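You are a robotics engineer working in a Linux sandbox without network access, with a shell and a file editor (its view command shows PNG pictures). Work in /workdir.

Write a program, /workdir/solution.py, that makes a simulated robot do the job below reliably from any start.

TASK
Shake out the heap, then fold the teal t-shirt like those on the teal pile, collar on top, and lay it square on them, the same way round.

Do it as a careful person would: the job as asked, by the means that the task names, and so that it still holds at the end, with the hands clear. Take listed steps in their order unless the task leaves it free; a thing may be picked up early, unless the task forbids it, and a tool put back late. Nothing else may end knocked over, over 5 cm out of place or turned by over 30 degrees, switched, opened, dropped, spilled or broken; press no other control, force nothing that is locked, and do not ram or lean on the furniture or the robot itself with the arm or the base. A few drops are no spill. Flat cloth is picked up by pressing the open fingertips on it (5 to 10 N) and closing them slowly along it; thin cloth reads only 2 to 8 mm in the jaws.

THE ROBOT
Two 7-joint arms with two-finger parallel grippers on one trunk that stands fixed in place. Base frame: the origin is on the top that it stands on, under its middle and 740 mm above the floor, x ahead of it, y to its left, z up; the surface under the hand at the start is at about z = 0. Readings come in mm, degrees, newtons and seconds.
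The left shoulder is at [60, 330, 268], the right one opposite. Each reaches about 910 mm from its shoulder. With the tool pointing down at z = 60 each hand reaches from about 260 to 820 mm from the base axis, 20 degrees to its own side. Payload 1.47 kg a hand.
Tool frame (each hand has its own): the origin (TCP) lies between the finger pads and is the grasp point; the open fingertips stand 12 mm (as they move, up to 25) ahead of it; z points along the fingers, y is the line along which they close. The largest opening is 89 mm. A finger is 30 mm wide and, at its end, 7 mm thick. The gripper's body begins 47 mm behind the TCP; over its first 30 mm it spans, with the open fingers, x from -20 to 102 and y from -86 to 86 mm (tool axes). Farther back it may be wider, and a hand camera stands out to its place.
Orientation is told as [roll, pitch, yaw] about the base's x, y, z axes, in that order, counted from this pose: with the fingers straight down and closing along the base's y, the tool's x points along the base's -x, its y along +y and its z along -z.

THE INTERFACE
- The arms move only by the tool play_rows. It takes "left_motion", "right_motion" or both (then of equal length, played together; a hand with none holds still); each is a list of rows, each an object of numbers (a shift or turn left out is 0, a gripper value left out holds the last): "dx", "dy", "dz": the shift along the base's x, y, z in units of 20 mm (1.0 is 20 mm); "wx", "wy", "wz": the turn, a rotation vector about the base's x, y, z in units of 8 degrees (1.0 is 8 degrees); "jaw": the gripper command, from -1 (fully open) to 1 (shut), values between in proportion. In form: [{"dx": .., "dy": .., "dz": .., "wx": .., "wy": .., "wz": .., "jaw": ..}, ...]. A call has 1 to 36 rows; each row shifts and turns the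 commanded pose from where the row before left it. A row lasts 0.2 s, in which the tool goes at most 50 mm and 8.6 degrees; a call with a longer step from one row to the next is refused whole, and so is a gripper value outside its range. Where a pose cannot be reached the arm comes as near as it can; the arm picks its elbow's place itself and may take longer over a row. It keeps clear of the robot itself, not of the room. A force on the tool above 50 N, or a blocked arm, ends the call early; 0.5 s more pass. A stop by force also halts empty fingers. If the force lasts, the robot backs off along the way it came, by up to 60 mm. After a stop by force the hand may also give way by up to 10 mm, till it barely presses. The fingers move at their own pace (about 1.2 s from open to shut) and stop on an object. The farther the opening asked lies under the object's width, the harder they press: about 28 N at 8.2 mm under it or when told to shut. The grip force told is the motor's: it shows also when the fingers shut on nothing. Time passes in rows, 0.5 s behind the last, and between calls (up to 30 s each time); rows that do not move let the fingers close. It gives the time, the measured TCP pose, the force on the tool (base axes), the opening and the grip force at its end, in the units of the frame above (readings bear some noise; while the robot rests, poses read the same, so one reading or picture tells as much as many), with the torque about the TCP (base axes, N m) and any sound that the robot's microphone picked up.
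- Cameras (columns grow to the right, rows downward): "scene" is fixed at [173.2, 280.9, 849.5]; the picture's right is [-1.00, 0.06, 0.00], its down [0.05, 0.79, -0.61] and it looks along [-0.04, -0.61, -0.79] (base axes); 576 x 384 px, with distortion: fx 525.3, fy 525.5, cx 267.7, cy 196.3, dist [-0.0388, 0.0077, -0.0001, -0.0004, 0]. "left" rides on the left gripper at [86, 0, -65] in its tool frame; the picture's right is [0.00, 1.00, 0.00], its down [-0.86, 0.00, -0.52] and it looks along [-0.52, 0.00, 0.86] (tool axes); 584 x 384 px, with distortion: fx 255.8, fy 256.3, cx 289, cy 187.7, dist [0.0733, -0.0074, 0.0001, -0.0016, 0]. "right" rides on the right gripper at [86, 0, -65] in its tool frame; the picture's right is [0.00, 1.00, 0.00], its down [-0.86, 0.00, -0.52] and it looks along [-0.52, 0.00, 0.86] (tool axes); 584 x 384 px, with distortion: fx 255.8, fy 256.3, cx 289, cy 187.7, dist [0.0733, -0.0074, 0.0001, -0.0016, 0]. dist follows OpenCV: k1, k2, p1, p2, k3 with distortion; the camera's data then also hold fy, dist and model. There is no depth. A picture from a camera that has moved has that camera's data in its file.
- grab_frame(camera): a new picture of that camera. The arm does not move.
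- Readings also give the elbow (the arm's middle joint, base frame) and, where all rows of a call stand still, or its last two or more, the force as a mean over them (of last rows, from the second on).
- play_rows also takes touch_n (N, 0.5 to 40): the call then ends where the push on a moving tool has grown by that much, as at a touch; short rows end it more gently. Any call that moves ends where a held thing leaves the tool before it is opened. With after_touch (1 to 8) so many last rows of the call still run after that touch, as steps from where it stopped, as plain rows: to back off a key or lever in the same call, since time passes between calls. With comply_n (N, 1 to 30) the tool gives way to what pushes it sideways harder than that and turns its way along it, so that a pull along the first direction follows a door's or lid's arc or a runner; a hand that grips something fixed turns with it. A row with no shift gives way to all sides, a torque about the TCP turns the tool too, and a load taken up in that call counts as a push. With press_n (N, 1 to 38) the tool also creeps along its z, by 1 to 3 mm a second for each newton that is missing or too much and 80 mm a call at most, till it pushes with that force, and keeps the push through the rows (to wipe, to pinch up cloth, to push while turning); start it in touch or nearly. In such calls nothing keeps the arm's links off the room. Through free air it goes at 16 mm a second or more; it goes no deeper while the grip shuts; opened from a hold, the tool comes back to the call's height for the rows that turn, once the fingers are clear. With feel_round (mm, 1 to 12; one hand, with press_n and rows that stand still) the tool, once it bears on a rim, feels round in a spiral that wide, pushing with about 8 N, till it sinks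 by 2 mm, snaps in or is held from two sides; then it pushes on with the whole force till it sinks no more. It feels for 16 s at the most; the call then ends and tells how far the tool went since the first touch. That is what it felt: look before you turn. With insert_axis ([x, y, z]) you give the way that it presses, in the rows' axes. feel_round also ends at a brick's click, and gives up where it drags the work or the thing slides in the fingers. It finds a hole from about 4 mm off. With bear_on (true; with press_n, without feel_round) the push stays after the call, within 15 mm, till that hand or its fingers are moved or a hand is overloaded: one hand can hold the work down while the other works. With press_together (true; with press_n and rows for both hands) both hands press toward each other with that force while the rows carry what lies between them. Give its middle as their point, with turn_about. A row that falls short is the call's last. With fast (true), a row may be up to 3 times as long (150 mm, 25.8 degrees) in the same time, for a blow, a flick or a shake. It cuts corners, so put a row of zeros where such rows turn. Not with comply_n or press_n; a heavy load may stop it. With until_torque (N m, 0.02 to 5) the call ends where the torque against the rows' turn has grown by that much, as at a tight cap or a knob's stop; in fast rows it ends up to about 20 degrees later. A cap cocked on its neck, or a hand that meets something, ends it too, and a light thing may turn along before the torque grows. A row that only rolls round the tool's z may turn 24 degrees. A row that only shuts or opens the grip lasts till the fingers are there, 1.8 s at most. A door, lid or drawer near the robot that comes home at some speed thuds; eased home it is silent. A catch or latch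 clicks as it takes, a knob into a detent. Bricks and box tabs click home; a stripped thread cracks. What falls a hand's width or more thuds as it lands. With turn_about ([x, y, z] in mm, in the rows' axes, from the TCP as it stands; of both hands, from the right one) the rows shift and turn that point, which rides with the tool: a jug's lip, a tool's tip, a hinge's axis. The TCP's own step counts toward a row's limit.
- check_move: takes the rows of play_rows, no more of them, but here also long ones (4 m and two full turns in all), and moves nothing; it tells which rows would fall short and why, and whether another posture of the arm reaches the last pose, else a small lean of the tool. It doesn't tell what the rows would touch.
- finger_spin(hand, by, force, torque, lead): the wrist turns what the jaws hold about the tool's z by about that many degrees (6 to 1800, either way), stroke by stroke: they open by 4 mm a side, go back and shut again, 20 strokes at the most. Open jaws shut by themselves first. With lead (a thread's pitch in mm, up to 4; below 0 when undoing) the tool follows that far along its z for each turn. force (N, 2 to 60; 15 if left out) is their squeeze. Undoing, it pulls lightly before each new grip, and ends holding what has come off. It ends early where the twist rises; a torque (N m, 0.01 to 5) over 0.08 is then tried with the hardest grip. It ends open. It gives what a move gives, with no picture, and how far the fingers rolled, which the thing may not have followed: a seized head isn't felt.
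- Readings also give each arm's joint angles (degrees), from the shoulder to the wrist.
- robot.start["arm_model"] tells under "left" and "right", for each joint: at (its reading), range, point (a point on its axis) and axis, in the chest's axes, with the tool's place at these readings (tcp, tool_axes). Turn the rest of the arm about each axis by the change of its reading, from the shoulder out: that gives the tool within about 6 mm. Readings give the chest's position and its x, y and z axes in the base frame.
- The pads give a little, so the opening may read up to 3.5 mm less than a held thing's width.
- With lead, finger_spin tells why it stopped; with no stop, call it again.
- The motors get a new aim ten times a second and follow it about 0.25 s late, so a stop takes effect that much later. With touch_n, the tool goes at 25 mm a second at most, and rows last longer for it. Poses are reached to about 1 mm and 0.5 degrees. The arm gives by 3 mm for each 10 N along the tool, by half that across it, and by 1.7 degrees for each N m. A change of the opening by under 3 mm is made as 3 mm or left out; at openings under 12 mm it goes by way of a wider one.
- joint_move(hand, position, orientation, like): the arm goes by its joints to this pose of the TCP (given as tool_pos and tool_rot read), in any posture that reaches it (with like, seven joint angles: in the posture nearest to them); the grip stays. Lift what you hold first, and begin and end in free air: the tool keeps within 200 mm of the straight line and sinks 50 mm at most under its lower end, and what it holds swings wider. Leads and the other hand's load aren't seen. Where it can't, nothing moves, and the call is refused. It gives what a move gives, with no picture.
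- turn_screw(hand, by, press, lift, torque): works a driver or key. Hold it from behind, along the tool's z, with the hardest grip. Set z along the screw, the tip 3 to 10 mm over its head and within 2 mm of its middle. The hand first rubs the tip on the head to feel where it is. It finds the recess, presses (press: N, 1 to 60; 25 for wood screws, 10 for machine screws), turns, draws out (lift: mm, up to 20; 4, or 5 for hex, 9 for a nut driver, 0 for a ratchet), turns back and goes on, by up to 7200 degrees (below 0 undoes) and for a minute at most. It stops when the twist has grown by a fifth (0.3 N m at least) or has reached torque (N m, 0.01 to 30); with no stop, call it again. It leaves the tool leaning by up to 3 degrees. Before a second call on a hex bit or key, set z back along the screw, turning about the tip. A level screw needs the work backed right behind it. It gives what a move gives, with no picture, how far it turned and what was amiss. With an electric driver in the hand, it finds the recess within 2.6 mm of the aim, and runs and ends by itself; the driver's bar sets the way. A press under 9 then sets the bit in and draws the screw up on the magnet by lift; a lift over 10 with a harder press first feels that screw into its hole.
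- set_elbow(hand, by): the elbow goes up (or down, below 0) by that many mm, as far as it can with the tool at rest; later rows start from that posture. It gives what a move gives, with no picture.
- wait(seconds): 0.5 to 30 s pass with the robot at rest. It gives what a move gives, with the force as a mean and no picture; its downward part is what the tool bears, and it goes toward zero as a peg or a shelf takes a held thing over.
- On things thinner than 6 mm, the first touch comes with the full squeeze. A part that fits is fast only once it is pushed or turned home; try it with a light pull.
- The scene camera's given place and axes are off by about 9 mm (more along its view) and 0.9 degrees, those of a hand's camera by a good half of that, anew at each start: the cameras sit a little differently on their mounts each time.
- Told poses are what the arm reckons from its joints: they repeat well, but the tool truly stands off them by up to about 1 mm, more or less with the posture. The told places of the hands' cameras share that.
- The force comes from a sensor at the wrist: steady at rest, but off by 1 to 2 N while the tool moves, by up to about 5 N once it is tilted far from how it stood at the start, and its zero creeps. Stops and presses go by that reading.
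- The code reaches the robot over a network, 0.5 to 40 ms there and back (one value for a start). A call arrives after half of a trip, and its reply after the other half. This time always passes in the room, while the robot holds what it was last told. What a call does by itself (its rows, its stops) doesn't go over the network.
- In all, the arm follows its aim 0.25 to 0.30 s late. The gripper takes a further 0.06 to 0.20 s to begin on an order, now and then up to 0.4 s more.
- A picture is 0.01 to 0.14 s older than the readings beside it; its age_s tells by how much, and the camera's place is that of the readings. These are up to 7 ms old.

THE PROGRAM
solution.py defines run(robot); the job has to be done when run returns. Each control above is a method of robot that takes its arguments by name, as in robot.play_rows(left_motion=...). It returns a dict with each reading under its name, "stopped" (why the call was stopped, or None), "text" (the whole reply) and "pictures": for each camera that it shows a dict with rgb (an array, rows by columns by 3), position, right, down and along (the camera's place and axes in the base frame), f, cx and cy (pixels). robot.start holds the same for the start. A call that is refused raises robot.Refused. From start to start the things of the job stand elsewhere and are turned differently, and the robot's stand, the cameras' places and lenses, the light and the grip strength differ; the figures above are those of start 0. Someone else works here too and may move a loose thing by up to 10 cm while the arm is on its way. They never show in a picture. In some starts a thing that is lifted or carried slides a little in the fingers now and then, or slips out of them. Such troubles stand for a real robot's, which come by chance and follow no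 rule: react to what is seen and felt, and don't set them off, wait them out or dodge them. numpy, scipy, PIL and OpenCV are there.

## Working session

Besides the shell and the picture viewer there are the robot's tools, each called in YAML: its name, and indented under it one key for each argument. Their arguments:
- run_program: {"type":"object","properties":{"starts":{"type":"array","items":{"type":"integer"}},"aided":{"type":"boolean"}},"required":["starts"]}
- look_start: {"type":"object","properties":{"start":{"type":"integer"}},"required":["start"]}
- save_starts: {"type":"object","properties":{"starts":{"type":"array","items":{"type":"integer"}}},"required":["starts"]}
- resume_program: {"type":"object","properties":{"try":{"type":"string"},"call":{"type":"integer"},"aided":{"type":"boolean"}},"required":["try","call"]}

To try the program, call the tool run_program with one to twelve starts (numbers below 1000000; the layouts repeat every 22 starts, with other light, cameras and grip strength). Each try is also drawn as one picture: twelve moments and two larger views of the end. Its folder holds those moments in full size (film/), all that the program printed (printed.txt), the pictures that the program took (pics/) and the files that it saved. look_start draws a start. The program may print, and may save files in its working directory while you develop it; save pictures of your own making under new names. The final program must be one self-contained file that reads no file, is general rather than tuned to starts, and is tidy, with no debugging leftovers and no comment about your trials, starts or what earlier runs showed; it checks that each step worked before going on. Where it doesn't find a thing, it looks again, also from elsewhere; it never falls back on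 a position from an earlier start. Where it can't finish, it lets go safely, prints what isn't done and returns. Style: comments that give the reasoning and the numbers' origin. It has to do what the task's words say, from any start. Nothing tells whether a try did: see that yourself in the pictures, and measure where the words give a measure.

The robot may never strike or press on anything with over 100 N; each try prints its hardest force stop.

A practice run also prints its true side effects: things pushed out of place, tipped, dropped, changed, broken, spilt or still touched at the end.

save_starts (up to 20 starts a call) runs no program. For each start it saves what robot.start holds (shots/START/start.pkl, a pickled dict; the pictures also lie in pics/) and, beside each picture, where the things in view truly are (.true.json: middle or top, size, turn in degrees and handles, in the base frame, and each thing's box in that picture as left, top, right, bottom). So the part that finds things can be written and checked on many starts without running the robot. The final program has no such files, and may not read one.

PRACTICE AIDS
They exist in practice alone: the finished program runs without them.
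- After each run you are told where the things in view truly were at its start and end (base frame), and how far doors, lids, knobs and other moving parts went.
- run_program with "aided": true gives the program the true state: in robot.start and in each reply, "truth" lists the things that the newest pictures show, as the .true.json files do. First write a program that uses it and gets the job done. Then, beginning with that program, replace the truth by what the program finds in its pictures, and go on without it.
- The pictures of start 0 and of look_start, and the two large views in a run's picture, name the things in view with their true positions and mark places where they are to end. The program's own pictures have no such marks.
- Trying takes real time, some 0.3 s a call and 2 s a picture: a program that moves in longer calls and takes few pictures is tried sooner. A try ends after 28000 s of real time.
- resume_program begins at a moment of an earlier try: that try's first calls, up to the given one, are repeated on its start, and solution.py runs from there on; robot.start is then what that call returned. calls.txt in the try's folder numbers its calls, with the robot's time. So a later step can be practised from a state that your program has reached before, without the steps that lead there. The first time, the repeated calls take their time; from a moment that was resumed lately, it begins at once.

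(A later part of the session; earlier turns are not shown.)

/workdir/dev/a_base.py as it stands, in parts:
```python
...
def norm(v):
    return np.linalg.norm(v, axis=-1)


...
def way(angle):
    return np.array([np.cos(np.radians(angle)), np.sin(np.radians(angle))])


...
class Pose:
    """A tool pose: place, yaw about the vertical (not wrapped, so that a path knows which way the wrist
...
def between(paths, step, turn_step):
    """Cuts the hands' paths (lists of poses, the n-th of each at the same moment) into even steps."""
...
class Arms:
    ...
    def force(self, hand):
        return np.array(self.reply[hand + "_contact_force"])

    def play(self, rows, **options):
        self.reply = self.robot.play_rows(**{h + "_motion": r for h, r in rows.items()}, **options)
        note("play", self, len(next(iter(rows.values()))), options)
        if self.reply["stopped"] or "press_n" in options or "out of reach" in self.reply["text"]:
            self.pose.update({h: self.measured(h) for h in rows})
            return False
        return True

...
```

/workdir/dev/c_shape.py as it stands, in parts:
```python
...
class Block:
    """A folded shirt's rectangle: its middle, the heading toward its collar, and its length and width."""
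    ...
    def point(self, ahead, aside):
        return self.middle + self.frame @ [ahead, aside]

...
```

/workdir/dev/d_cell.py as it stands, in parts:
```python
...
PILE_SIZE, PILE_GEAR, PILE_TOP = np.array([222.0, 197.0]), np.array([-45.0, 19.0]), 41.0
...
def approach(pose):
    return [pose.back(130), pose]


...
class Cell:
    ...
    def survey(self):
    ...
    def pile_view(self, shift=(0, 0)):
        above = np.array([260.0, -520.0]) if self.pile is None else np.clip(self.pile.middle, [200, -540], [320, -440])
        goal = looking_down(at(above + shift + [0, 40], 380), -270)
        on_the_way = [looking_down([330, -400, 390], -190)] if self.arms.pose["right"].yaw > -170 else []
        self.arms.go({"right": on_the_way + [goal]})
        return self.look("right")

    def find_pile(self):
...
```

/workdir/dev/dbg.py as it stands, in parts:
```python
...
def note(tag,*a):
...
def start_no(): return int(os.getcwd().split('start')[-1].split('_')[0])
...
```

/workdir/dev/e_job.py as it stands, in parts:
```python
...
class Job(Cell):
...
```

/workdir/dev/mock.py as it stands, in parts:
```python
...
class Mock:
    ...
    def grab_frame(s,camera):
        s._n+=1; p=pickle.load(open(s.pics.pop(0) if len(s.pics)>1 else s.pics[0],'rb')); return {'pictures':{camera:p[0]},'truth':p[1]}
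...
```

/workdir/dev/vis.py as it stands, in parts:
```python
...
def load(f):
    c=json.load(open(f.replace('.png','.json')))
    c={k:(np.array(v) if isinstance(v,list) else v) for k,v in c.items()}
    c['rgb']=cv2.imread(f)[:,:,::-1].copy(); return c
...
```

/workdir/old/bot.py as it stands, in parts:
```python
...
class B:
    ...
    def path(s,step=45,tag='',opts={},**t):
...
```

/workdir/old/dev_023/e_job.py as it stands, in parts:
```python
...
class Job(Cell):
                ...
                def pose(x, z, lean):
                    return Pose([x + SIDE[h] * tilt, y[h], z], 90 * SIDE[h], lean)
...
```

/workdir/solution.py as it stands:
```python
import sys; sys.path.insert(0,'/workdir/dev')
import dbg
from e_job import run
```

View /workdir/pics/a.png

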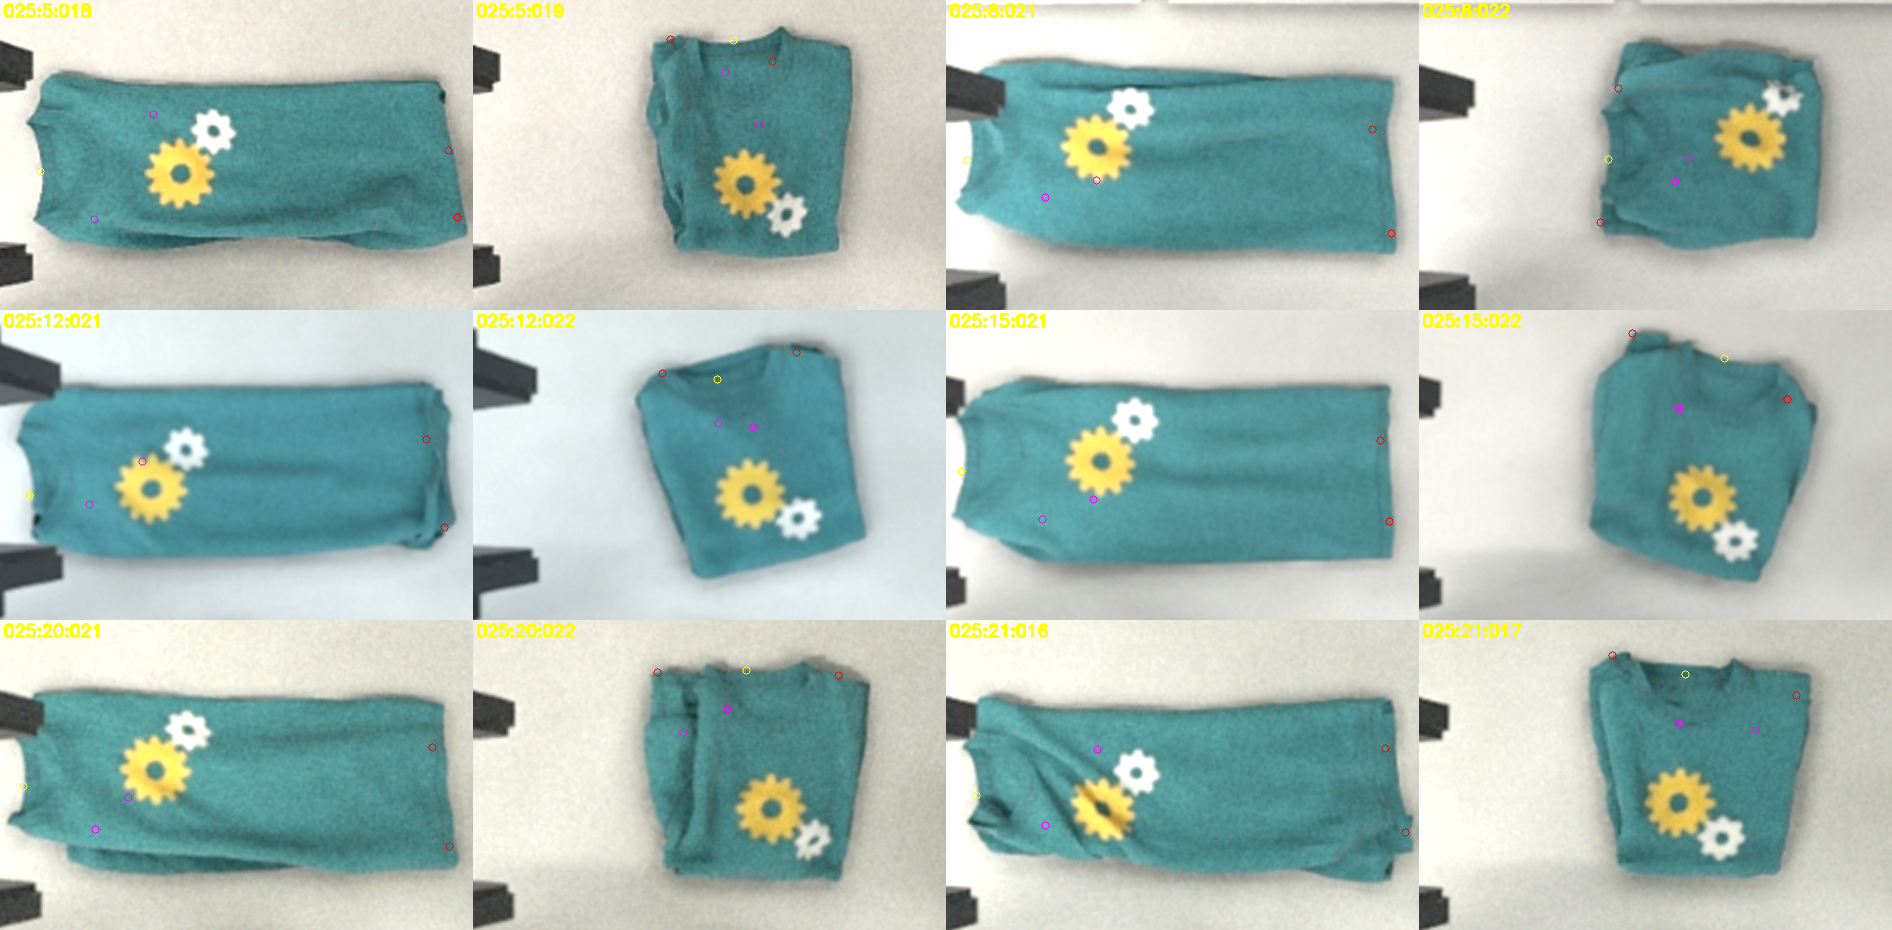

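```bash
cd /workdir; cat > /tmp/p.py <<'E'
import pickle,glob,json,numpy as np,sys
sys.path.insert(0,'/workdir/dev')
from a_base import *
G={0:(489,-695),1:(489,-695),8:(489,-695)}
for s in(2,6,10,13,16,19):G[s]=(439,-745)
for s in(3,4,12,17):G[s]=(539,-845)
for s in(5,7,20,21):G[s]=(539,-645)
for s in(9,11,14,15,18):G[s]=(539,-745)
P={}
for s in range(22):
    out={}
    for f in glob.glob(f'/workdir/shots/{s}/pics/*.true.json'):
        d=json.load(open(f)); d=d if isinstance(d,list) else d.get('things',d)
        for q in d:
            if q['name'].startswith('folded'): out[tuple(q['centre'])]=q.get('yaw')
    if not out:
        for r in glob.glob(f'/workdir/runs/02[45]_start{s}'):
            for q in pickle.load(open(r+'/v009.pkl','rb'))[1] or []:
                if q['name'].startswith('folded'): out[tuple(q['centre'])]=q.get('yaw')
    k=max(out,key=lambda c:c[2]); h=out[k]+90; c=np.array(k[:2])
    cor=np.array([c+a*111*way(h)+b*98*way(h+90) for a in(1,-1) for b in(1,-1)])
    L=c+85*way(h)+75*way(h+90)
    P[s]=(c,h,*G[s])
    print(s,k,round(h),G[s],'n',len(out),'wall gap',round(cor[:,1].min()-G[s][1]),'far gap',round(G[s][0]-cor[:,0].max()),'minx',round(cor[:,0].min()),'L',L.round(),'reach',round(norm(L-[60,330])))
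pickle.dump(P,open('/workdir/dev/piles.pkl','wb'))
E
python /tmp/p.py 2>&1 | cut -c1-200; python - <<'E'
import pickle
s=pickle.load(open('/workdir/shots/0/start.pkl','rb')); print(s['arm_model']['left'])
E
```

```text
0 (84.0, -526.0, 31.0) 6 (489, -695) n 2 wall gap 60 far gap 284 minx -37 L [ 161. -443.] reach 779
1 (247.0, -537.0, 31.0) -5 (489, -695) n 2 wall gap 51 far gap 123 minx 128 L [ 338. -470.] reach 847
2 (90.0, -528.0, 31.0) 2 (439, -745) n 2 wall gap 115 far gap 235 minx -24 L [ 172. -450.] reach 788
3 (172.0, -565.0, 31.0) 24 (539, -845) n 2 wall gap 145 far gap 226 minx 31 L [ 219. -462.] reach 808
4 (174.0, -565.0, 31.0) -27 (539, -845) n 2 wall gap 142 far gap 222 minx 31 L [ 284. -537.] reach 895
5 (280.0, -420.0, 31.0) 24 (539, -645) n 2 wall gap 90 far gap 118 minx 139 L [ 327. -317.] reach 700
6 (90.0, -571.0, 31.0) 10 (439, -745) n 2 wall gap 58 far gap 223 minx -36 L [ 161. -482.] reach 819
7 (284.0, -364.0, 31.0) 5 (539, -645) n 2 wall gap 174 far gap 136 minx 165 L [ 362. -282.] reach 682
8 (149.0, -527.0, 31.0) 3 (489, -695) n 2 wall gap 64 far gap 224 minx 33 L [ 230. -448.] reach 796
9 (266.0, -506.0, 31.0) -8 (539, -745) n 2 wall gap 127 far gap 149 minx 142 L [ 361. -444.] reach 830
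10 (109.0, -548.0, 31.0) -26 (439, -745) n 2 wall gap 60 far gap 187 minx -34 L [ 218. -518.] reach 862
11 (266.0, -508.0, 31.0) -17 (539, -745) n 2 wall gap 111 far gap 138 minx 131 L [ 369. -461.] reach 849
12 (214.0, -569.0, 31.0) 9 (539, -845) n 2 wall gap 162 far gap 200 minx 89 L [ 286. -482.] reach 843
13 (101.0, -546.0, 31.0) 32 (439, -745) n 2 wall gap 57 far gap 192 minx -45 L [ 133. -437.] reach 771
14 (243.0, -501.0, 31.0) -7 (539, -745) n 2 wall gap 133 far gap 174 minx 121 L [ 337. -437.] reach 815
15 (235.0, -498.0, 31.0) -3 (539, -745) n 2 wall gap 143 far gap 188 minx 119 L [ 324. -428.] reach 802
16 (131.0, -534.0, 31.0) 5 (439, -745) n 2 wall gap 104 far gap 189 minx 12 L [ 209. -452.] reach 796
17 (179.0, -574.0, 31.0) -25 (539, -845) n 2 wall gap 135 far gap 218 minx 37 L [ 288. -542.] reach 901
18 (238.0, -542.0, 31.0) -30 (539, -745) n 2 wall gap 63 far gap 156 minx 93 L [ 349. -520.] reach 897
19 (67.0, -551.0, 31.0) 5 (439, -745) n 2 wall gap 87 far gap 253 minx -52 L [ 145. -469.] reach 803
20 (294.0, -419.0, 31.0) -3 (539, -645) n 2 wall gap 122 far gap 129 minx 178 L [ 383. -349.] reach 751
21 (287.0, -464.0, 31.0) 21 (539, -645) n 2 wall gap 50 far gap 113 minx 148 L [ 339. -364.] reach 748
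{'at': [34.69, 11.76, 7.78, 85.97, -1.6, 82.35, -137.45], 'range': [[-175.0, 175.0], [-116.0, 118.0], [-175.0, 175.0], [-3.0, 181.0], [-175.0, 175.0], [-95.0, 178.0], [-175.0, 175.0]], 'point': [[60.0, 330.0, 0.0], [60.0, 330.0, 0.0], [109.1, 296.0, 286.9], [146.9, 261.2, 276.3], [406.2, 26.4, 307.6], [406.2, 26.4, 307.6], [462.2, -25.0, 210.7]], 'axis': [[0.0, 0.0, -1.0], [0.5691, 0.8222, 0.0], [-0.1676, 0.116, -0.979], [0.6729, 0.7392, -0.0276], [-0.7305, 0.6699, 0.1327], [0.6759, 0.737, 0.0], [-0.0003, 0.0003, 1.0]], 'slides': [False, False, False, False, False, False, False], 'tcp': [462.3, -25.1, 60.9], 'tool_axes': [[-1.0, -0.0005, -0.0003], [-0.0005, 1.0, -0.0003], [0.0003, -0.0003, -1.0]]}
```

View /workdir/start0/pics/000_scene.png

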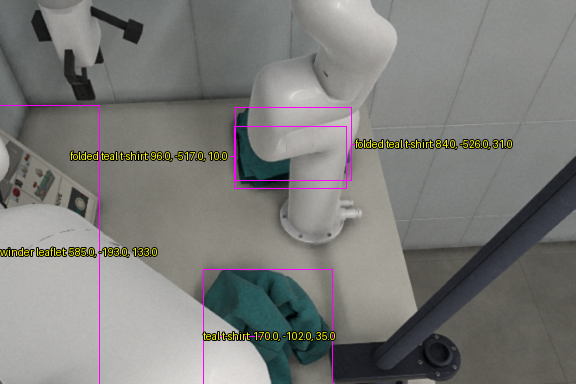

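```bash
cd /workdir; ls -la old old/*/ | head -80; for r in 009_start0 010_start0 011_start2 012_start0 013_start0 014_start14 015_start9 016_start14 017_start14 018_start14 019_start14 020_start14 021_start14 022_start14 023_start14; do echo "== $r $(wc -l < runs/$r/solution.py)"; grep -h -E "^# (hold|fold|flap)" runs/$r/log.txt 2>/dev/null | cut -c1-60 | sort | uniq -c | head -5; done; grep -l -i flap old/*.py old/*/*.py
```

```text
old:
total 60
drwxr-xr-x 6 agent agent 4096 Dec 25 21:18 .
drwxr-xr-x 8 agent agent 4096 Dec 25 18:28 ..
-rw-r--r-- 1 agent agent 4960 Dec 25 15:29 bot.py
drwxr-xr-x 3 agent agent 4096 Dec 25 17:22 dev_013
drwxr-xr-x 3 agent agent 4096 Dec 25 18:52 dev_023
drwxr-xr-x 3 agent agent 4096 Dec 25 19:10 dev_024
drwxr-xr-x 3 agent agent 4096 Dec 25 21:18 dev_025
-rw-r--r-- 1 agent agent 4613 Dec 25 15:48 exp1.py
-rw-r--r-- 1 agent agent 1932 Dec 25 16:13 exp2.py
-rw-r--r-- 1 agent agent 1018 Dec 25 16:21 exp3.py
-rw-r--r-- 1 agent agent 1991 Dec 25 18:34 exp_021.py
-rw-r--r-- 1 agent agent 1162 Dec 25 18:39 exp_022.py
-rw-r--r-- 1 agent agent 1494 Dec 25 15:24 kin.py

old/dev_013/:
total 108
drwxr-xr-x 3 agent agent  4096 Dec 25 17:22 .
drwxr-xr-x 6 agent agent  4096 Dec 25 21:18 ..
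drwxr-xr-x 2 agent agent  4096 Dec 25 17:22 __pycache__
-rw-r--r-- 1 agent agent 10097 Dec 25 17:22 a_base.py
-rw-r--r-- 1 agent agent  6256 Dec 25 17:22 b_view.py
-rw-r--r-- 1 agent agent  9052 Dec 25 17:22 c_shape.py
-rw-r--r-- 1 agent agent  7977 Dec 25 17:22 d_cell.py
-rw-r--r-- 1 agent agent  2056 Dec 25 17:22 dbg.py
-rw-r--r-- 1 agent agent 16814 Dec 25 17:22 e_job.py
-rw-r--r-- 1 agent agent  1948 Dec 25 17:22 mock.py
-rw-r--r-- 1 agent agent  1599 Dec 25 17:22 orth.py
-rw-r--r-- 1 agent agent   886 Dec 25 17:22 sheetv.py
-rw-r--r-- 1 agent agent  2046 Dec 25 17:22 story.py
-rw-r--r-- 1 agent agent  2538 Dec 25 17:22 t_cal.py
-rw-r--r-- 1 agent agent  1373 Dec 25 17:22 t_fit.py
-rw-r--r-- 1 agent agent  1031 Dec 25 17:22 t_mock.py
-rw-r--r-- 1 agent agent  2379 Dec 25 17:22 vis.py

old/dev_023/:
total 128
drwxr-xr-x 3 agent agent  4096 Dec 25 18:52 .
drwxr-xr-x 6 agent agent  4096 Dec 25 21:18 ..
drwxr-xr-x 2 agent agent  4096 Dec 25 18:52 __pycache__
-rw-r--r-- 1 agent agent 10263 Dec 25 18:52 a_base.py
-rw-r--r-- 1 agent agent   204 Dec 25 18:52 after.sh
-rw-r--r-- 1 agent agent  6256 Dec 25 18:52 b_view.py
-rw-r--r-- 1 agent agent  9088 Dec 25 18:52 c_shape.py
-rw-r--r-- 1 agent agent  8014 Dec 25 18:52 d_cell.py
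-rw-r--r-- 1 agent agent  2490 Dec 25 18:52 dbg.py
-rw-r--r-- 1 agent agent 16784 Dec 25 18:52 e_job.py
-rw-r--r-- 1 agent agent   547 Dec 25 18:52 gaps.py
-rw-r--r-- 1 agent agent  1993 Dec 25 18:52 mock.py
-rw-r--r-- 1 agent agent  1599 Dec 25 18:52 orth.py
-rw-r--r-- 1 agent agent   886 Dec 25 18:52 sheetv.py
-rw-r--r-- 1 agent agent   706 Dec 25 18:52 show.py
-rw-r--r-- 1 agent agent   330 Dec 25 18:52 slab.py
-rw-r--r-- 1 agent agent  2046 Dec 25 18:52 story.py
-rw-r--r-- 1 agent agent  2538 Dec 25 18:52 t_cal.py
-rw-r--r-- 1 agent agent  1373 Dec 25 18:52 t_fit.py
-rw-r--r-- 1 agent agent  1031 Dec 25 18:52 t_mock.py
-rw-r--r-- 1 agent agent   256 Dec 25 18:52 t_mock2.py
-rw-r--r-- 1 agent agent  2379 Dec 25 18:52 vis.py

old/dev_024/:
total 140
drwxr-xr-x 3 agent agent  4096 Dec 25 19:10 .
drwxr-xr-x 6 agent agent  4096 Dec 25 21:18 ..
drwxr-xr-x 2 agent agent  4096 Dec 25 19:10 __pycache__
-rw-r--r-- 1 agent agent 10617 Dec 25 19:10 a_base.py
-rw-r--r-- 1 agent agent   204 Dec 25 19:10 after.sh
-rw-r--r-- 1 agent agent  6256 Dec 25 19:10 b_view.py
-rw-r--r-- 1 agent agent 14743 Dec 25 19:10 c_shape.py
-rw-r--r-- 1 agent agent  9170 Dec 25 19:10 d_cell.py
-rw-r--r-- 1 agent agent  2519 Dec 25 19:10 dbg.py
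-rw-r--r-- 1 agent agent 21798 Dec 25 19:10 e_job.py
-rw-r--r-- 1 agent agent   547 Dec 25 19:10 gaps.py
-rw-r--r-- 1 agent agent  1993 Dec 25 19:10 mock.py
-rw-r--r-- 1 agent agent  1599 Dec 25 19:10 orth.py
-rw-r--r-- 1 agent agent   886 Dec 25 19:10 sheetv.py
-rw-r--r-- 1 agent agent   706 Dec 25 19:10 show.py
-rw-r--r-- 1 agent agent   330 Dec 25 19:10 slab.py
-rw-r--r-- 1 agent agent  2046 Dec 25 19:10 story.py
== 009_start0 2
== 010_start0 2
== 011_start2 2
== 012_start0 2
== 013_start0 3
== 014_start14 3
== 015_start9 3
== 016_start14 13
== 017_start14 13
== 018_start14 8
== 019_start14 42
== 020_start14 29
== 021_start14 46
== 022_start14 28
== 023_start14 48
old/dev_013/c_shape.py
old/dev_013/e_job.py
old/dev_023/c_shape.py
old/dev_023/e_job.py
old/dev_024/c_shape.py
old/dev_024/e_job.py
old/dev_025/c_shape.py
old/dev_025/e_job.py
```

```bash
cd /workdir; cat > /tmp/p.py <<'E'
import pickle
for s,vs in ((5,(18,19,21)),(8,(21,22,24)),(12,(21,22,24)),(15,(21,22,24)),(20,(21,22,24)),(21,(16,17,19))):
    for v in vs:
        t=[q for q in pickle.load(open(f'/workdir/runs/025_start{s}/v{v:03d}.pkl','rb'))[1] if q['name']=='teal t-shirt'][0]
        print(s,v,t['centre'],t['top_z'],t['lies_open'],t['corners'])
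E
python /tmp/p.py; sed -n 175,250p runs/025_start21/log.txt | cut -c1-220; cat runs/025_start21/calls.txt | sed -n 75,102p | cut -c1-150
```

```text
5 18 [308.0, 1.0, 10.0] 42.0 0.46 [[247.0, 223.0, 13.0], [237.0, -249.0, 7.0], [389.0, -234.0, 5.0], [400.0, 213.0, 8.0]]
5 19 [322.0, -44.0, 13.0] 47.0 0.27 [[215.0, -140.0, 16.0], [437.0, -155.0, 9.0], [442.0, 62.0, 14.0], [213.0, 32.0, 21.0]]
5 21 [249.0, -415.0, 49.0] 85.0 0.24 [[131.0, -389.0, 44.0], [225.0, -548.0, 48.0], [363.0, -376.0, 47.0], [294.0, -256.0, 19.0]]
8 21 [313.0, 24.0, 10.0] 32.0 0.49 [[211.0, -229.0, 6.0], [402.0, -223.0, 9.0], [409.0, 224.0, 18.0], [269.0, 253.0, 11.0]]
8 22 [325.0, -64.0, 14.0] 49.0 0.27 [[228.0, -162.0, 15.0], [425.0, -166.0, 9.0], [439.0, 37.0, 19.0], [234.0, 58.0, 13.0]]
8 24 [172.0, -538.0, 53.0] 81.0 0.26 [[53.0, -619.0, 51.0], [257.0, -655.0, 21.0], [310.0, -476.0, 11.0], [88.0, -430.0, 51.0]]
12 21 [309.0, 21.0, 9.0] 41.0 0.48 [[238.0, 229.0, 4.0], [240.0, -230.0, 2.0], [399.0, -228.0, 3.0], [405.0, 217.0, 11.0]]
12 22 [318.0, -47.0, 13.0] 40.0 0.27 [[196.0, 20.0, 22.0], [234.0, -167.0, 19.0], [442.0, -122.0, 10.0], [389.0, 84.0, 14.0]]
12 24 [207.0, -565.0, 55.0] 80.0 0.27 [[91.0, -494.0, 53.0], [117.0, -680.0, 53.0], [317.0, -624.0, 54.0], [313.0, -448.0, 26.0]]
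15 21 [309.0, 24.0, 9.0] 29.0 0.5 [[263.0, 254.0, 6.0], [214.0, -233.0, 6.0], [408.0, -226.0, 7.0], [403.0, 223.0, 1.0]]
15 22 [320.0, -41.0, 14.0] 46.0 0.29 [[191.0, -108.0, 22.0], [382.0, -176.0, 15.0], [464.0, 25.0, 17.0], [253.0, 75.0, 22.0]]
15 24 [230.0, -496.0, 50.0] 89.0 0.27 [[114.0, -571.0, 57.0], [288.0, -630.0, 47.0], [360.0, -417.0, 15.0], [142.0, -395.0, 36.0]]
20 21 [304.0, 21.0, 10.0] 36.0 0.5 [[267.0, 248.0, 24.0], [219.0, -238.0, 3.0], [401.0, -228.0, 2.0], [411.0, 223.0, 8.0]]
20 22 [320.0, -42.0, 13.0] 40.0 0.3 [[205.0, -143.0, 13.0], [422.0, -181.0, 2.0], [429.0, 67.0, 16.0], [221.0, 50.0, 18.0]]
20 24 [296.0, -391.0, 49.0] 86.0 0.29 [[181.0, -472.0, 50.0], [385.0, -505.0, 47.0], [406.0, -261.0, 8.0], [203.0, -296.0, 65.0]]
21 16 [311.0, 16.0, 9.0] 38.0 0.47 [[237.0, 213.0, 9.0], [204.0, -229.0, 6.0], [404.0, -231.0, 5.0], [403.0, 223.0, 19.0]]
21 17 [322.0, -51.0, 13.0] 37.0 0.28 [[211.0, -127.0, 16.0], [425.0, -161.0, 28.0], [436.0, 73.0, 6.0], [223.0, 43.0, 23.0]]
21 19 [275.0, -469.0, 55.0] 88.0 0.26 [[147.0, -435.0, 69.0], [225.0, -593.0, 51.0], [405.0, -482.0, 52.0], [337.0, -318.0, 22.0]]
[712|139.7|c75] play 14 {}
     l <[280. 169. 530.] 90 [ -0. -31.]> F [-0.4, 0.0, 0.0] gap 48.4 0.0 [37, -41, -13, 108, 19, 98, -59]
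     r <[ 300. -270.  290.] -90 [-0.  0.]> F [0.0, 0.5, -0.2] gap 48.1 0.0 [24, -48, -8, 145, -5, 82, -70]
[713|141.1|c76] swing [  6. -38.   0. 106.  32. 106. -74.]
     l <[279. 170. 530.] 90 [  0. -31.]> F [-0.2, -0.1, 0.0] gap 48.4 0.1 [8, -38, -1, 107, 32, 105, -73]
     r <[ 300. -270.  290.] -90 [-0.  0.]> F [0.0, 0.4, -0.3] gap 48.1 0.1 [24, -48, -8, 145, -5, 82, -70]
look 15 c77 [[124, -215, 5], [268, -203, 4], [472, 120, 8], [246, 144, 10]] neck [221.0, 246.0, 2.0] 0.66
# lie area 116 print 636.0 [168.6  88.4 116.5  66.   -0.3] 0.879 [[117, 29], [26, 468]]
# spot [-105.   40.] [324. 208.] [-17.3  -4.8  11.4] 1.0
# spot [-91. 448.] [ 212.6 -167.2] [-34.   13.9  -7.1] 0.79
# pinch {'left': <[328. 210.  31.] 73 [0. 0.]>, 'right': <[ 213. -167.   31.] -107 [-0. -0.]>}
[719|144.7|c79] play 12 {}
     l <[328. 211.  31.] 73 [-0.  0.]> F [-0.9, -0.1, 0.1] gap 56.3 0.0 [4, -8, 22, 165, 7, 23, -88]
     r <[ 213. -168.   31.] -107 [-0.  0.]> F [0.5, 0.2, -0.1] gap 56.0 0.0 [33, -24, 21, 178, 20, 25, -39]
[745|148.3|c80] play 4 {'press_n': 5}
     l <[330. 210.  28.] 73 [ 0. -0.]> F [0.0, -0.6, 4.7] gap 4.3 28.0 [4, -6, 22, 165, 6, 21, -88]
     r <[ 214. -167.   29.] -107 [0. 0.]> F [0.0, -0.4, 5.5] gap 4.0 27.7 [33, -22, 21, 178, 20, 24, -39]
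# hold fold
[781|152.2|c81] play 15 {}
     l <[492. 197. 533.] 90 [-0.  0.]> F [-0.3, -0.1, -0.6] gap 4.0 28.3 [6, 15, 17, 45, -5, 121, -70]
     r <[ 492. -198.  533.] -90 [-0. -0.]> F [0.0, 0.4, -0.5] gap 4.0 28.1 [19, 14, -3, 46, 1, 120, -73]
[794|154.0|c82] play 22 {'touch_n': 1.5}
     l <[492. 219. 533.] 90 [-0.  0.]> F [-0.2, -1.3, -0.5] gap 4.0 27.4 [3, 12, 16, 48, -4, 120, -73]
     r <[ 492. -219.  533.] -90 [-0. -0.]> F [0.4, 1.2, -0.4] gap 4.0 27.7 [17, 12, -3, 49, 1, 120, -76]
[799|154.8|c83] play 1 {}
     l <[492. 212. 533.] 90 [-0.  0.]> F [0.0, -1.0, -0.4] gap 4.0 27.7 [4, 13, 17, 48, -4, 120, -72]
     r <[ 492. -212.  533.] -90 [-0. -0.]> F [-0.1, 0.1, -0.3] gap 4.0 27.4 [18, 12, -3, 48, 1, 120, -75]
[823|157.5|c84] play 7 {'fast': True}
     l <[492. 211. 533.] 90 [-0.  0.]> F [-0.4, -0.8, -0.6] gap 4.0 28.2 [3, 13, 17, 47, -5, 120, -72]
     r <[ 492. -212.  533.] -90 [-0. -0.]> F [0.0, 0.5, -0.4] gap 4.0 27.4 [17, 12, -2, 48, 0, 120, -75]
[879|163.9|c85] play 29 {}
     l <[394. 211.  38.] 90 [-25.  -0.]> F [-0.1, -0.4, -0.1] gap 4.0 28.1 [-3, 17, 19, 131, 2, 58, -75]
     r <[ 393. -212.   38.] -90 [-25.  -0.]> F [-0.5, 0.4, 0.8] gap 4.0 28.2 [18, 16, -3, 131, 8, 58, -80]
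[890|165.3|c86] play 1 {}
     l <[394. 212.  38.] 90 [-25.   0.]> F [-0.1, -0.2, -0.2] gap 30.1 0.1 [-3, 17, 19, 131, 2, 58, -75]
     r <[ 394. -212.   38.] -90 [-25.   0.]> F [-0.5, 0.2, 0.7] gap 30.1 0.1 [18, 16, -2, 130, 9, 58, -81]
[898|168.7|c88] play 14 {}
     l <[280. 170. 531.] 90 [  0. -31.]> F [-0.4, -0.3, -0.1] gap 30.1 0.1 [-3, -38, 4, 106, 36, 109, -77]
     r <[ 300. -270.  290.] -90 [0. 0.]> F [0.2, 0.3, 0.1] gap 30.1 0.0 [16, -47, -1, 145, -1, 82, -75]
look 16 c89 [[256, -245, 2], [349, -223, 2], [264, 151, 14], [348, 93, 1]] neck [297.0, 226.0, 2.0] 0.47
# block <[307.  -7.] 88.9 [467. 181.]> fill 0.96 out 13 gear [93.7 27. ] [18 21 92 41 46 82]
# lie area 80 print 3032.0
# can: wrist
# hold half <[330. -50.] 0.0 [232. 205.]>
# pinch {'left': <[237.  10.  31.] 179 [-0.  0.]>, 'right': <[378.   7.  34.] -181 [-12.   0.]>}
[906|173.9|c91] play 15 {}
     l <[237.  10.  32.] 179 [0. 0.]> F [-0.2, -0.6, 0.2] gap 50.0 0.2 [14, 6, 46, 150, -11, 26, 68]
     r <[378.   8.  34.] -181 [-12.   0.]> F [0.3, 0.5, 0.4] gap 50.0 0.1 [19, 25, 26, 121, -3, 45, 46]
[943|177.5|c92] play 4 {'press_n': 5}
     l <[238.   9.  30.] 179 [ 0. -0.]> F [0.5, -0.8, 5.0] gap 6.8 21.0 [14, 7, 45, 150, -12, 25, 69]
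     r <[378.   9.  33.] -181 [-12.   0.]> F [0.0, 1.0, 4.4] gap 4.3 28.2 [19, 25, 26, 122, -3, 44, 46]
[1023|185.4|c93] play 36 {}
     l <[523.  22. 237.] 90 [0. 0.]> F [-0.4, -0.7, -0.1] gap 5.9 18.7 [27, 16, 8, 95, -3, 69, -54]
     r <[ 523. -121.  237.] -270 [-0. 12.]> F [0.5, 0.7, -0.5] gap 4.3 27.7 [11, 4, 9, 112, 12, 60, 104]
[1063|189.2|c94] play 16 {}
     l <[224.  20.  39.] 90 [ 0. -0.]> F [0.6, -0.2, 3.7] gap 5.9 18.4 [39, 0, 23, 154, -1, 26, -27]
     r <[ 224. -120.   38.] -270 [ 0. 12.]> F [1.6, 0.8, 3.8] gap 4.3 28.2 [37, -18, 22, 174, 48, 17, 102]
[1088|191.2|c95] play 1 {}
     l <[223.  22.  38.] 90 [-0.  0.]> F [-0.5, -0.5, 0.1] gap 30.1 0.0 [39, 1, 23, 154, -1, 26, -27]
     r <[ 224. -120.   39.] -270 [ 0. 12.]> F [0.0, 0.4, -0.2] gap 30.4 0.0 [37, -18, 22, 174, 48, 18, 102]
[1100|197.1|c97] play 26 {}
     l <[278. 171. 527.] 90 [  0. -31.]> F [-0.3, -0.1, 0.2] gap 30.1 0.1 [41, -43, -15, 109, 16, 96, -57]
     r <[ 300. -271.  287.] -90 [0. 0.]> F [0.0, 0.3, 0.1] gap 30.4 0.0 [57, -56, -28, 144, -23, 88, -49]
[1102|198.5|c98] swing [  6. -38.   0. 106.  32. 106. -74.]
     l <[280. 170. 530.] 90 [  0. -31.]> F [-0.1, -0.3, -0.1] gap 30.1 0.1 [8, -38, -1, 106, 32, 105, -73]
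     r <[ 300. -270.  287.] -90 [0. 0.]> F [0.1, 0.3, -0.1] gap 30.4 0.1 [57, -56, -28, 144, -23, 88, -49]
[1103|200.2|c99] swing [ 14. -47.  -0. 145.  -0.  82. -76.]
     l <[280. 170. 530.] 90 [  0. -31.]> F [-0.1, -0.2, 0.0] gap 30.1 0.1 [8, -38, -1, 106, 31, 105, -73]
     r <[ 300. -269.  290.] -90 [ 0. -0.]> F [0.1, 0.0, 0.2] gap 30.4 0.0 [13, -47, 1, 145, 0, 82, -76]
look 17 c100 [[451, 47, 9], [407, -155, 16], [376, -27, 15], [368, -110, 12]] neck [430.0, -33.0, 6.0] 0.28
# block <[326. -44.] -4.9 [227. 226.]> fill 0.94 out 8 gear [-38.   13.6] [ 43 140  61  64  27  21]
# lie area 47 print 3484.0
[1107|202.8|c102] play 8 {}
     l <[330. 401. 400.] 90 [ -0. -20.]> F [-0.1, -0.3, -0.3] gap 30.1 0.0 [3, -34, -22, 117, 7, 100, -104]
     r <[ 300. -269.  290.] -90 [ 0. -0.]> F [0.4, 0.2, 0.1] gap 30.4 0.1 [13, -47, 1, 145, 0, 82, -76]
[1108|204.3|c103] swing [ -31.  -30.    0.  117.   18.  103. -118.]
75 139.7 s play_rows
76 141.1 s joint_move
77 141.1 s grab_frame
78 141.6 s check_move
79 144.7 s play_rows
80 148.3 s play_rows
81 152.2 s play_rows
82 154.0 s play_rows
83 154.8 s play_rows
84 157.5 s play_rows
85 163.9 s play_rows
86 165.3 s play_rows
87 165.3 s check_move
88 168.7 s play_rows
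89 168.8 s grab_frame
90 169.3 s check_move
91 173.9 s play_rows
92 177.5 s play_rows
93 185.4 s play_rows
94 189.2 s play_rows
95 191.2 s play_rows
96 191.3 s check_move
97 197.1 s play_rows
98 198.5 s joint_move
99 200.2 s joint_move
100 200.2 s grab_frame
101 200.5 s check_move
102 202.8 s play_rows
```

```bash
cd /workdir; for d in runs/025_start*; do s=${d##*start}; awk -v s=$s '/^look/{l=$2; if(f){printf "%s:%s(%s) ", s,l,$3; f=0}} /^# hold flip/{f=1}' $d/log.txt; done; echo; for d in runs/025_start*; do s=${d##*start}; echo -n "$s: "; awk '/^look/{l=$2} /^# hold/{printf "%s:%s ", l,$3} /^# trail/{printf "%s:trail ", l}' $d/log.txt; echo; done
```

```text
12:18(c123) 12:20(c152) 15:18(c125) 15:20(c154) 17:24(c213) 19:22(c186) 20:18(c126) 20:20(c155) 8:16(c92) 8:20(c148) 
0: 12:trail 14:trail 18:shoulder 20:trail 22:hem 23:shoulder 
12: 12:trail 15:hem 16:shoulder 17:flip 18:side 19:flip 20:fold 21:half 23:tow 
13: 12:trail 14:trail 18:shoulder 20:trail 22:trail 
15: 12:trail 14:hem 15:shoulder 16:side 17:flip 18:side 19:flip 20:fold 21:half 23:tow 25:tow 27:tow 29:tow 
16: 12:trail 15:hem 16:shoulder 19:trail 22:hem 23:shoulder 
17: 12:trail 15:shoulder 16:shoulder 17:shoulder 18:trail 21:shoulder 23:flip 
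18: 12:trail 17:shoulder 18:trail 20:trail 
19: 12:trail 14:hem 15:shoulder 18:hem 19:shoulder 20:side 21:flip 22:fold 23:half 
20: 12:trail 14:hem 15:shoulder 16:side 17:flip 18:side 19:flip 20:fold 21:half 23:tow 
21: 12:trail 14:side 15:fold 16:half 18:tow 
5: 12:trail 15:hem 16:shoulder 17:fold 18:half 20:tow 22:tow 24:tow 26:tow 
8: 12:trail 14:side 15:flip 16:fold 17:strip 18:side 19:flip 20:fold 21:half 23:tow 25:tow 
```

```bash
cd /workdir; python dev/orth.py 025:12:17,18,19,20 025:15:17,18,19,20 025:20:17,18,19,20 025:8:15,16,19,20 -c 4 -s 1.35 -x 40,560 -y -310,320 -z 6 -n 1
```

```text
(no output)
```

View /workdir/pics/a.png

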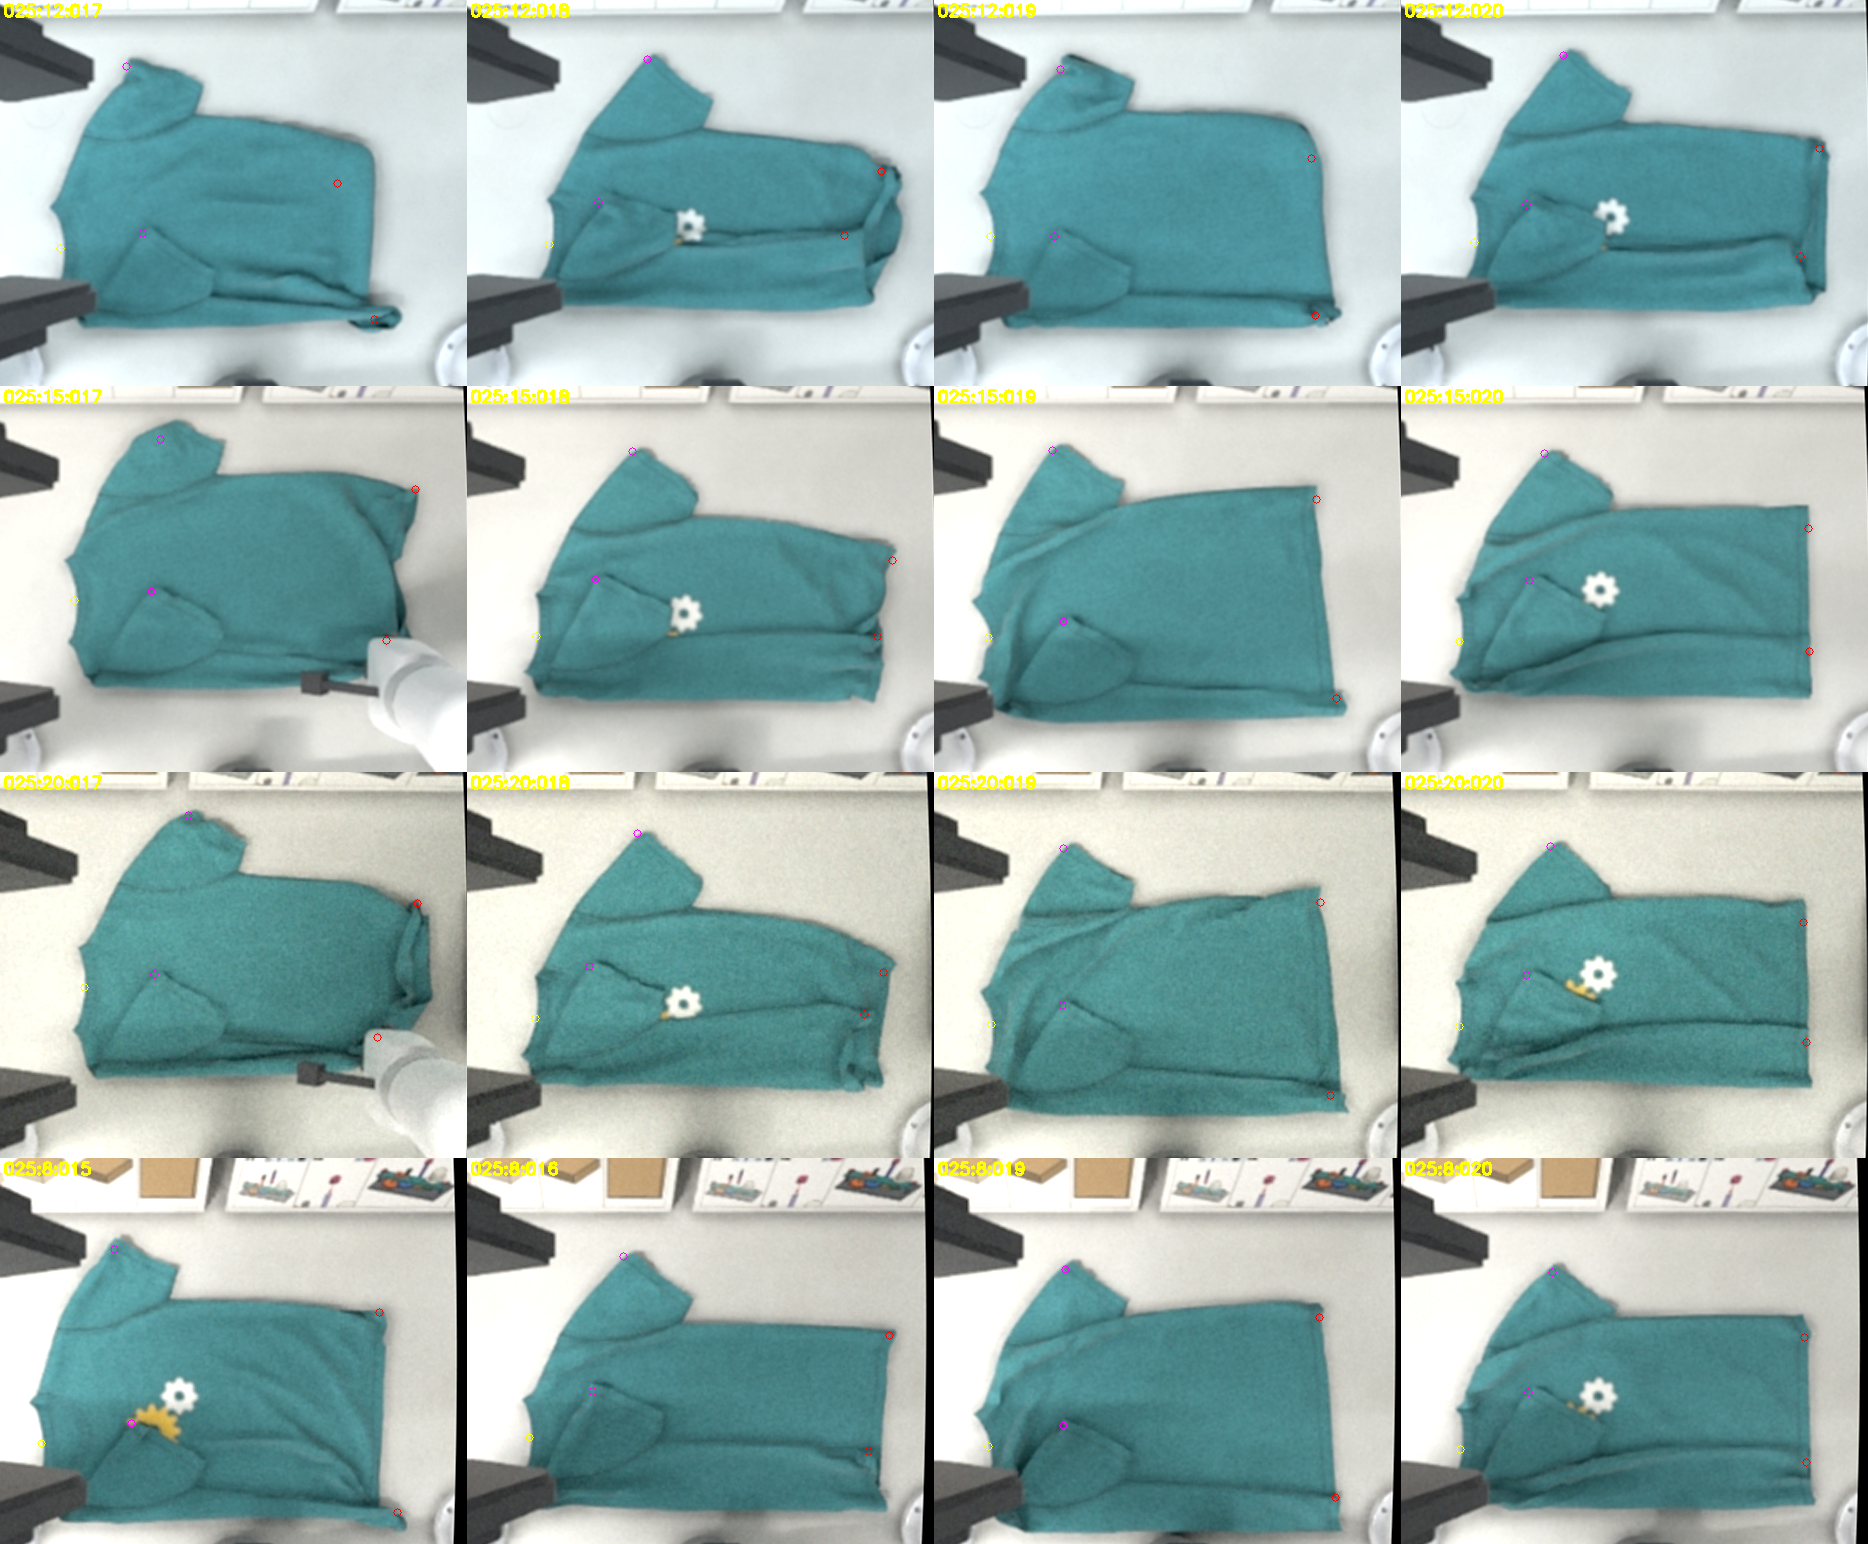

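```bash
cd /workdir; cat > solution.py <<'E'
import sys; sys.path.insert(0,'/workdir/dev'); import dbg
from e_job import *
def show(job,tag):
    t=job.robot.grab_frame(camera='right').get('truth') or []
    print(tag,[(q['centre'],q['yaw']+90) for q in sorted(t,key=lambda q:-q['centre'][2]) if q['name'].startswith('folded')])
def slide(job,stops,N,step):
    arms=job.arms
    path=[Pose(at(b.point(35,-35),PILE_TOP+14),b.heading-180) for b in stops]
    print('can',arms.can({'right':approach(path[0])+path[1:]}))
    arms.go({'right':approach(path[0])},{'right':OPEN})
    arms.play({'right':[{}]*6},press_n=N)
    print('z',arms.pose['right'],arms.force('right'))
    st=between({'right':path},step,4)['right']
    rows=[row(a,b) for a,b in zip(st,st[1:])]
    for i in range(0,len(rows),36):
        arms.play({'right':rows[i:i+36]},press_n=N)
        print(' ->',arms.pose['right'],arms.force('right'),arms.reply['stopped'],st[min(i+36,len(rows))])
    arms.go({'right':arms.pose['right'].but(z=200)})
def run(robot):
    job=Job(robot); note('job',job)
    k=dbg.start_no()
    N,step={0:(5,20),1:(10,20),2:(18,20),3:(5,10),4:(10,10),6:(18,10),10:(10,30),13:(10,20),18:(3,20),19:(10,20),21:(10,20),17:(28,20)}[k]
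    job.survey(); job.find_pile(); show(job,'home')
    home=job.pile; xm=min(300,(123+job.far)/2)
    mid=Block([xm,home.middle[1]+10],0,home.size); out=Block([xm,max(-400,home.middle[1]+100)],0,home.size)
    print(N,step,home,out)
    slide(job,[home,mid,out],N,step)
    job.pile=out; job.pile_view(); show(job,'out')
    slide(job,[out,mid,home],N,step)
    job.pile=home; job.pile_view(); show(job,'back')
E
```

```text
(no output)
```

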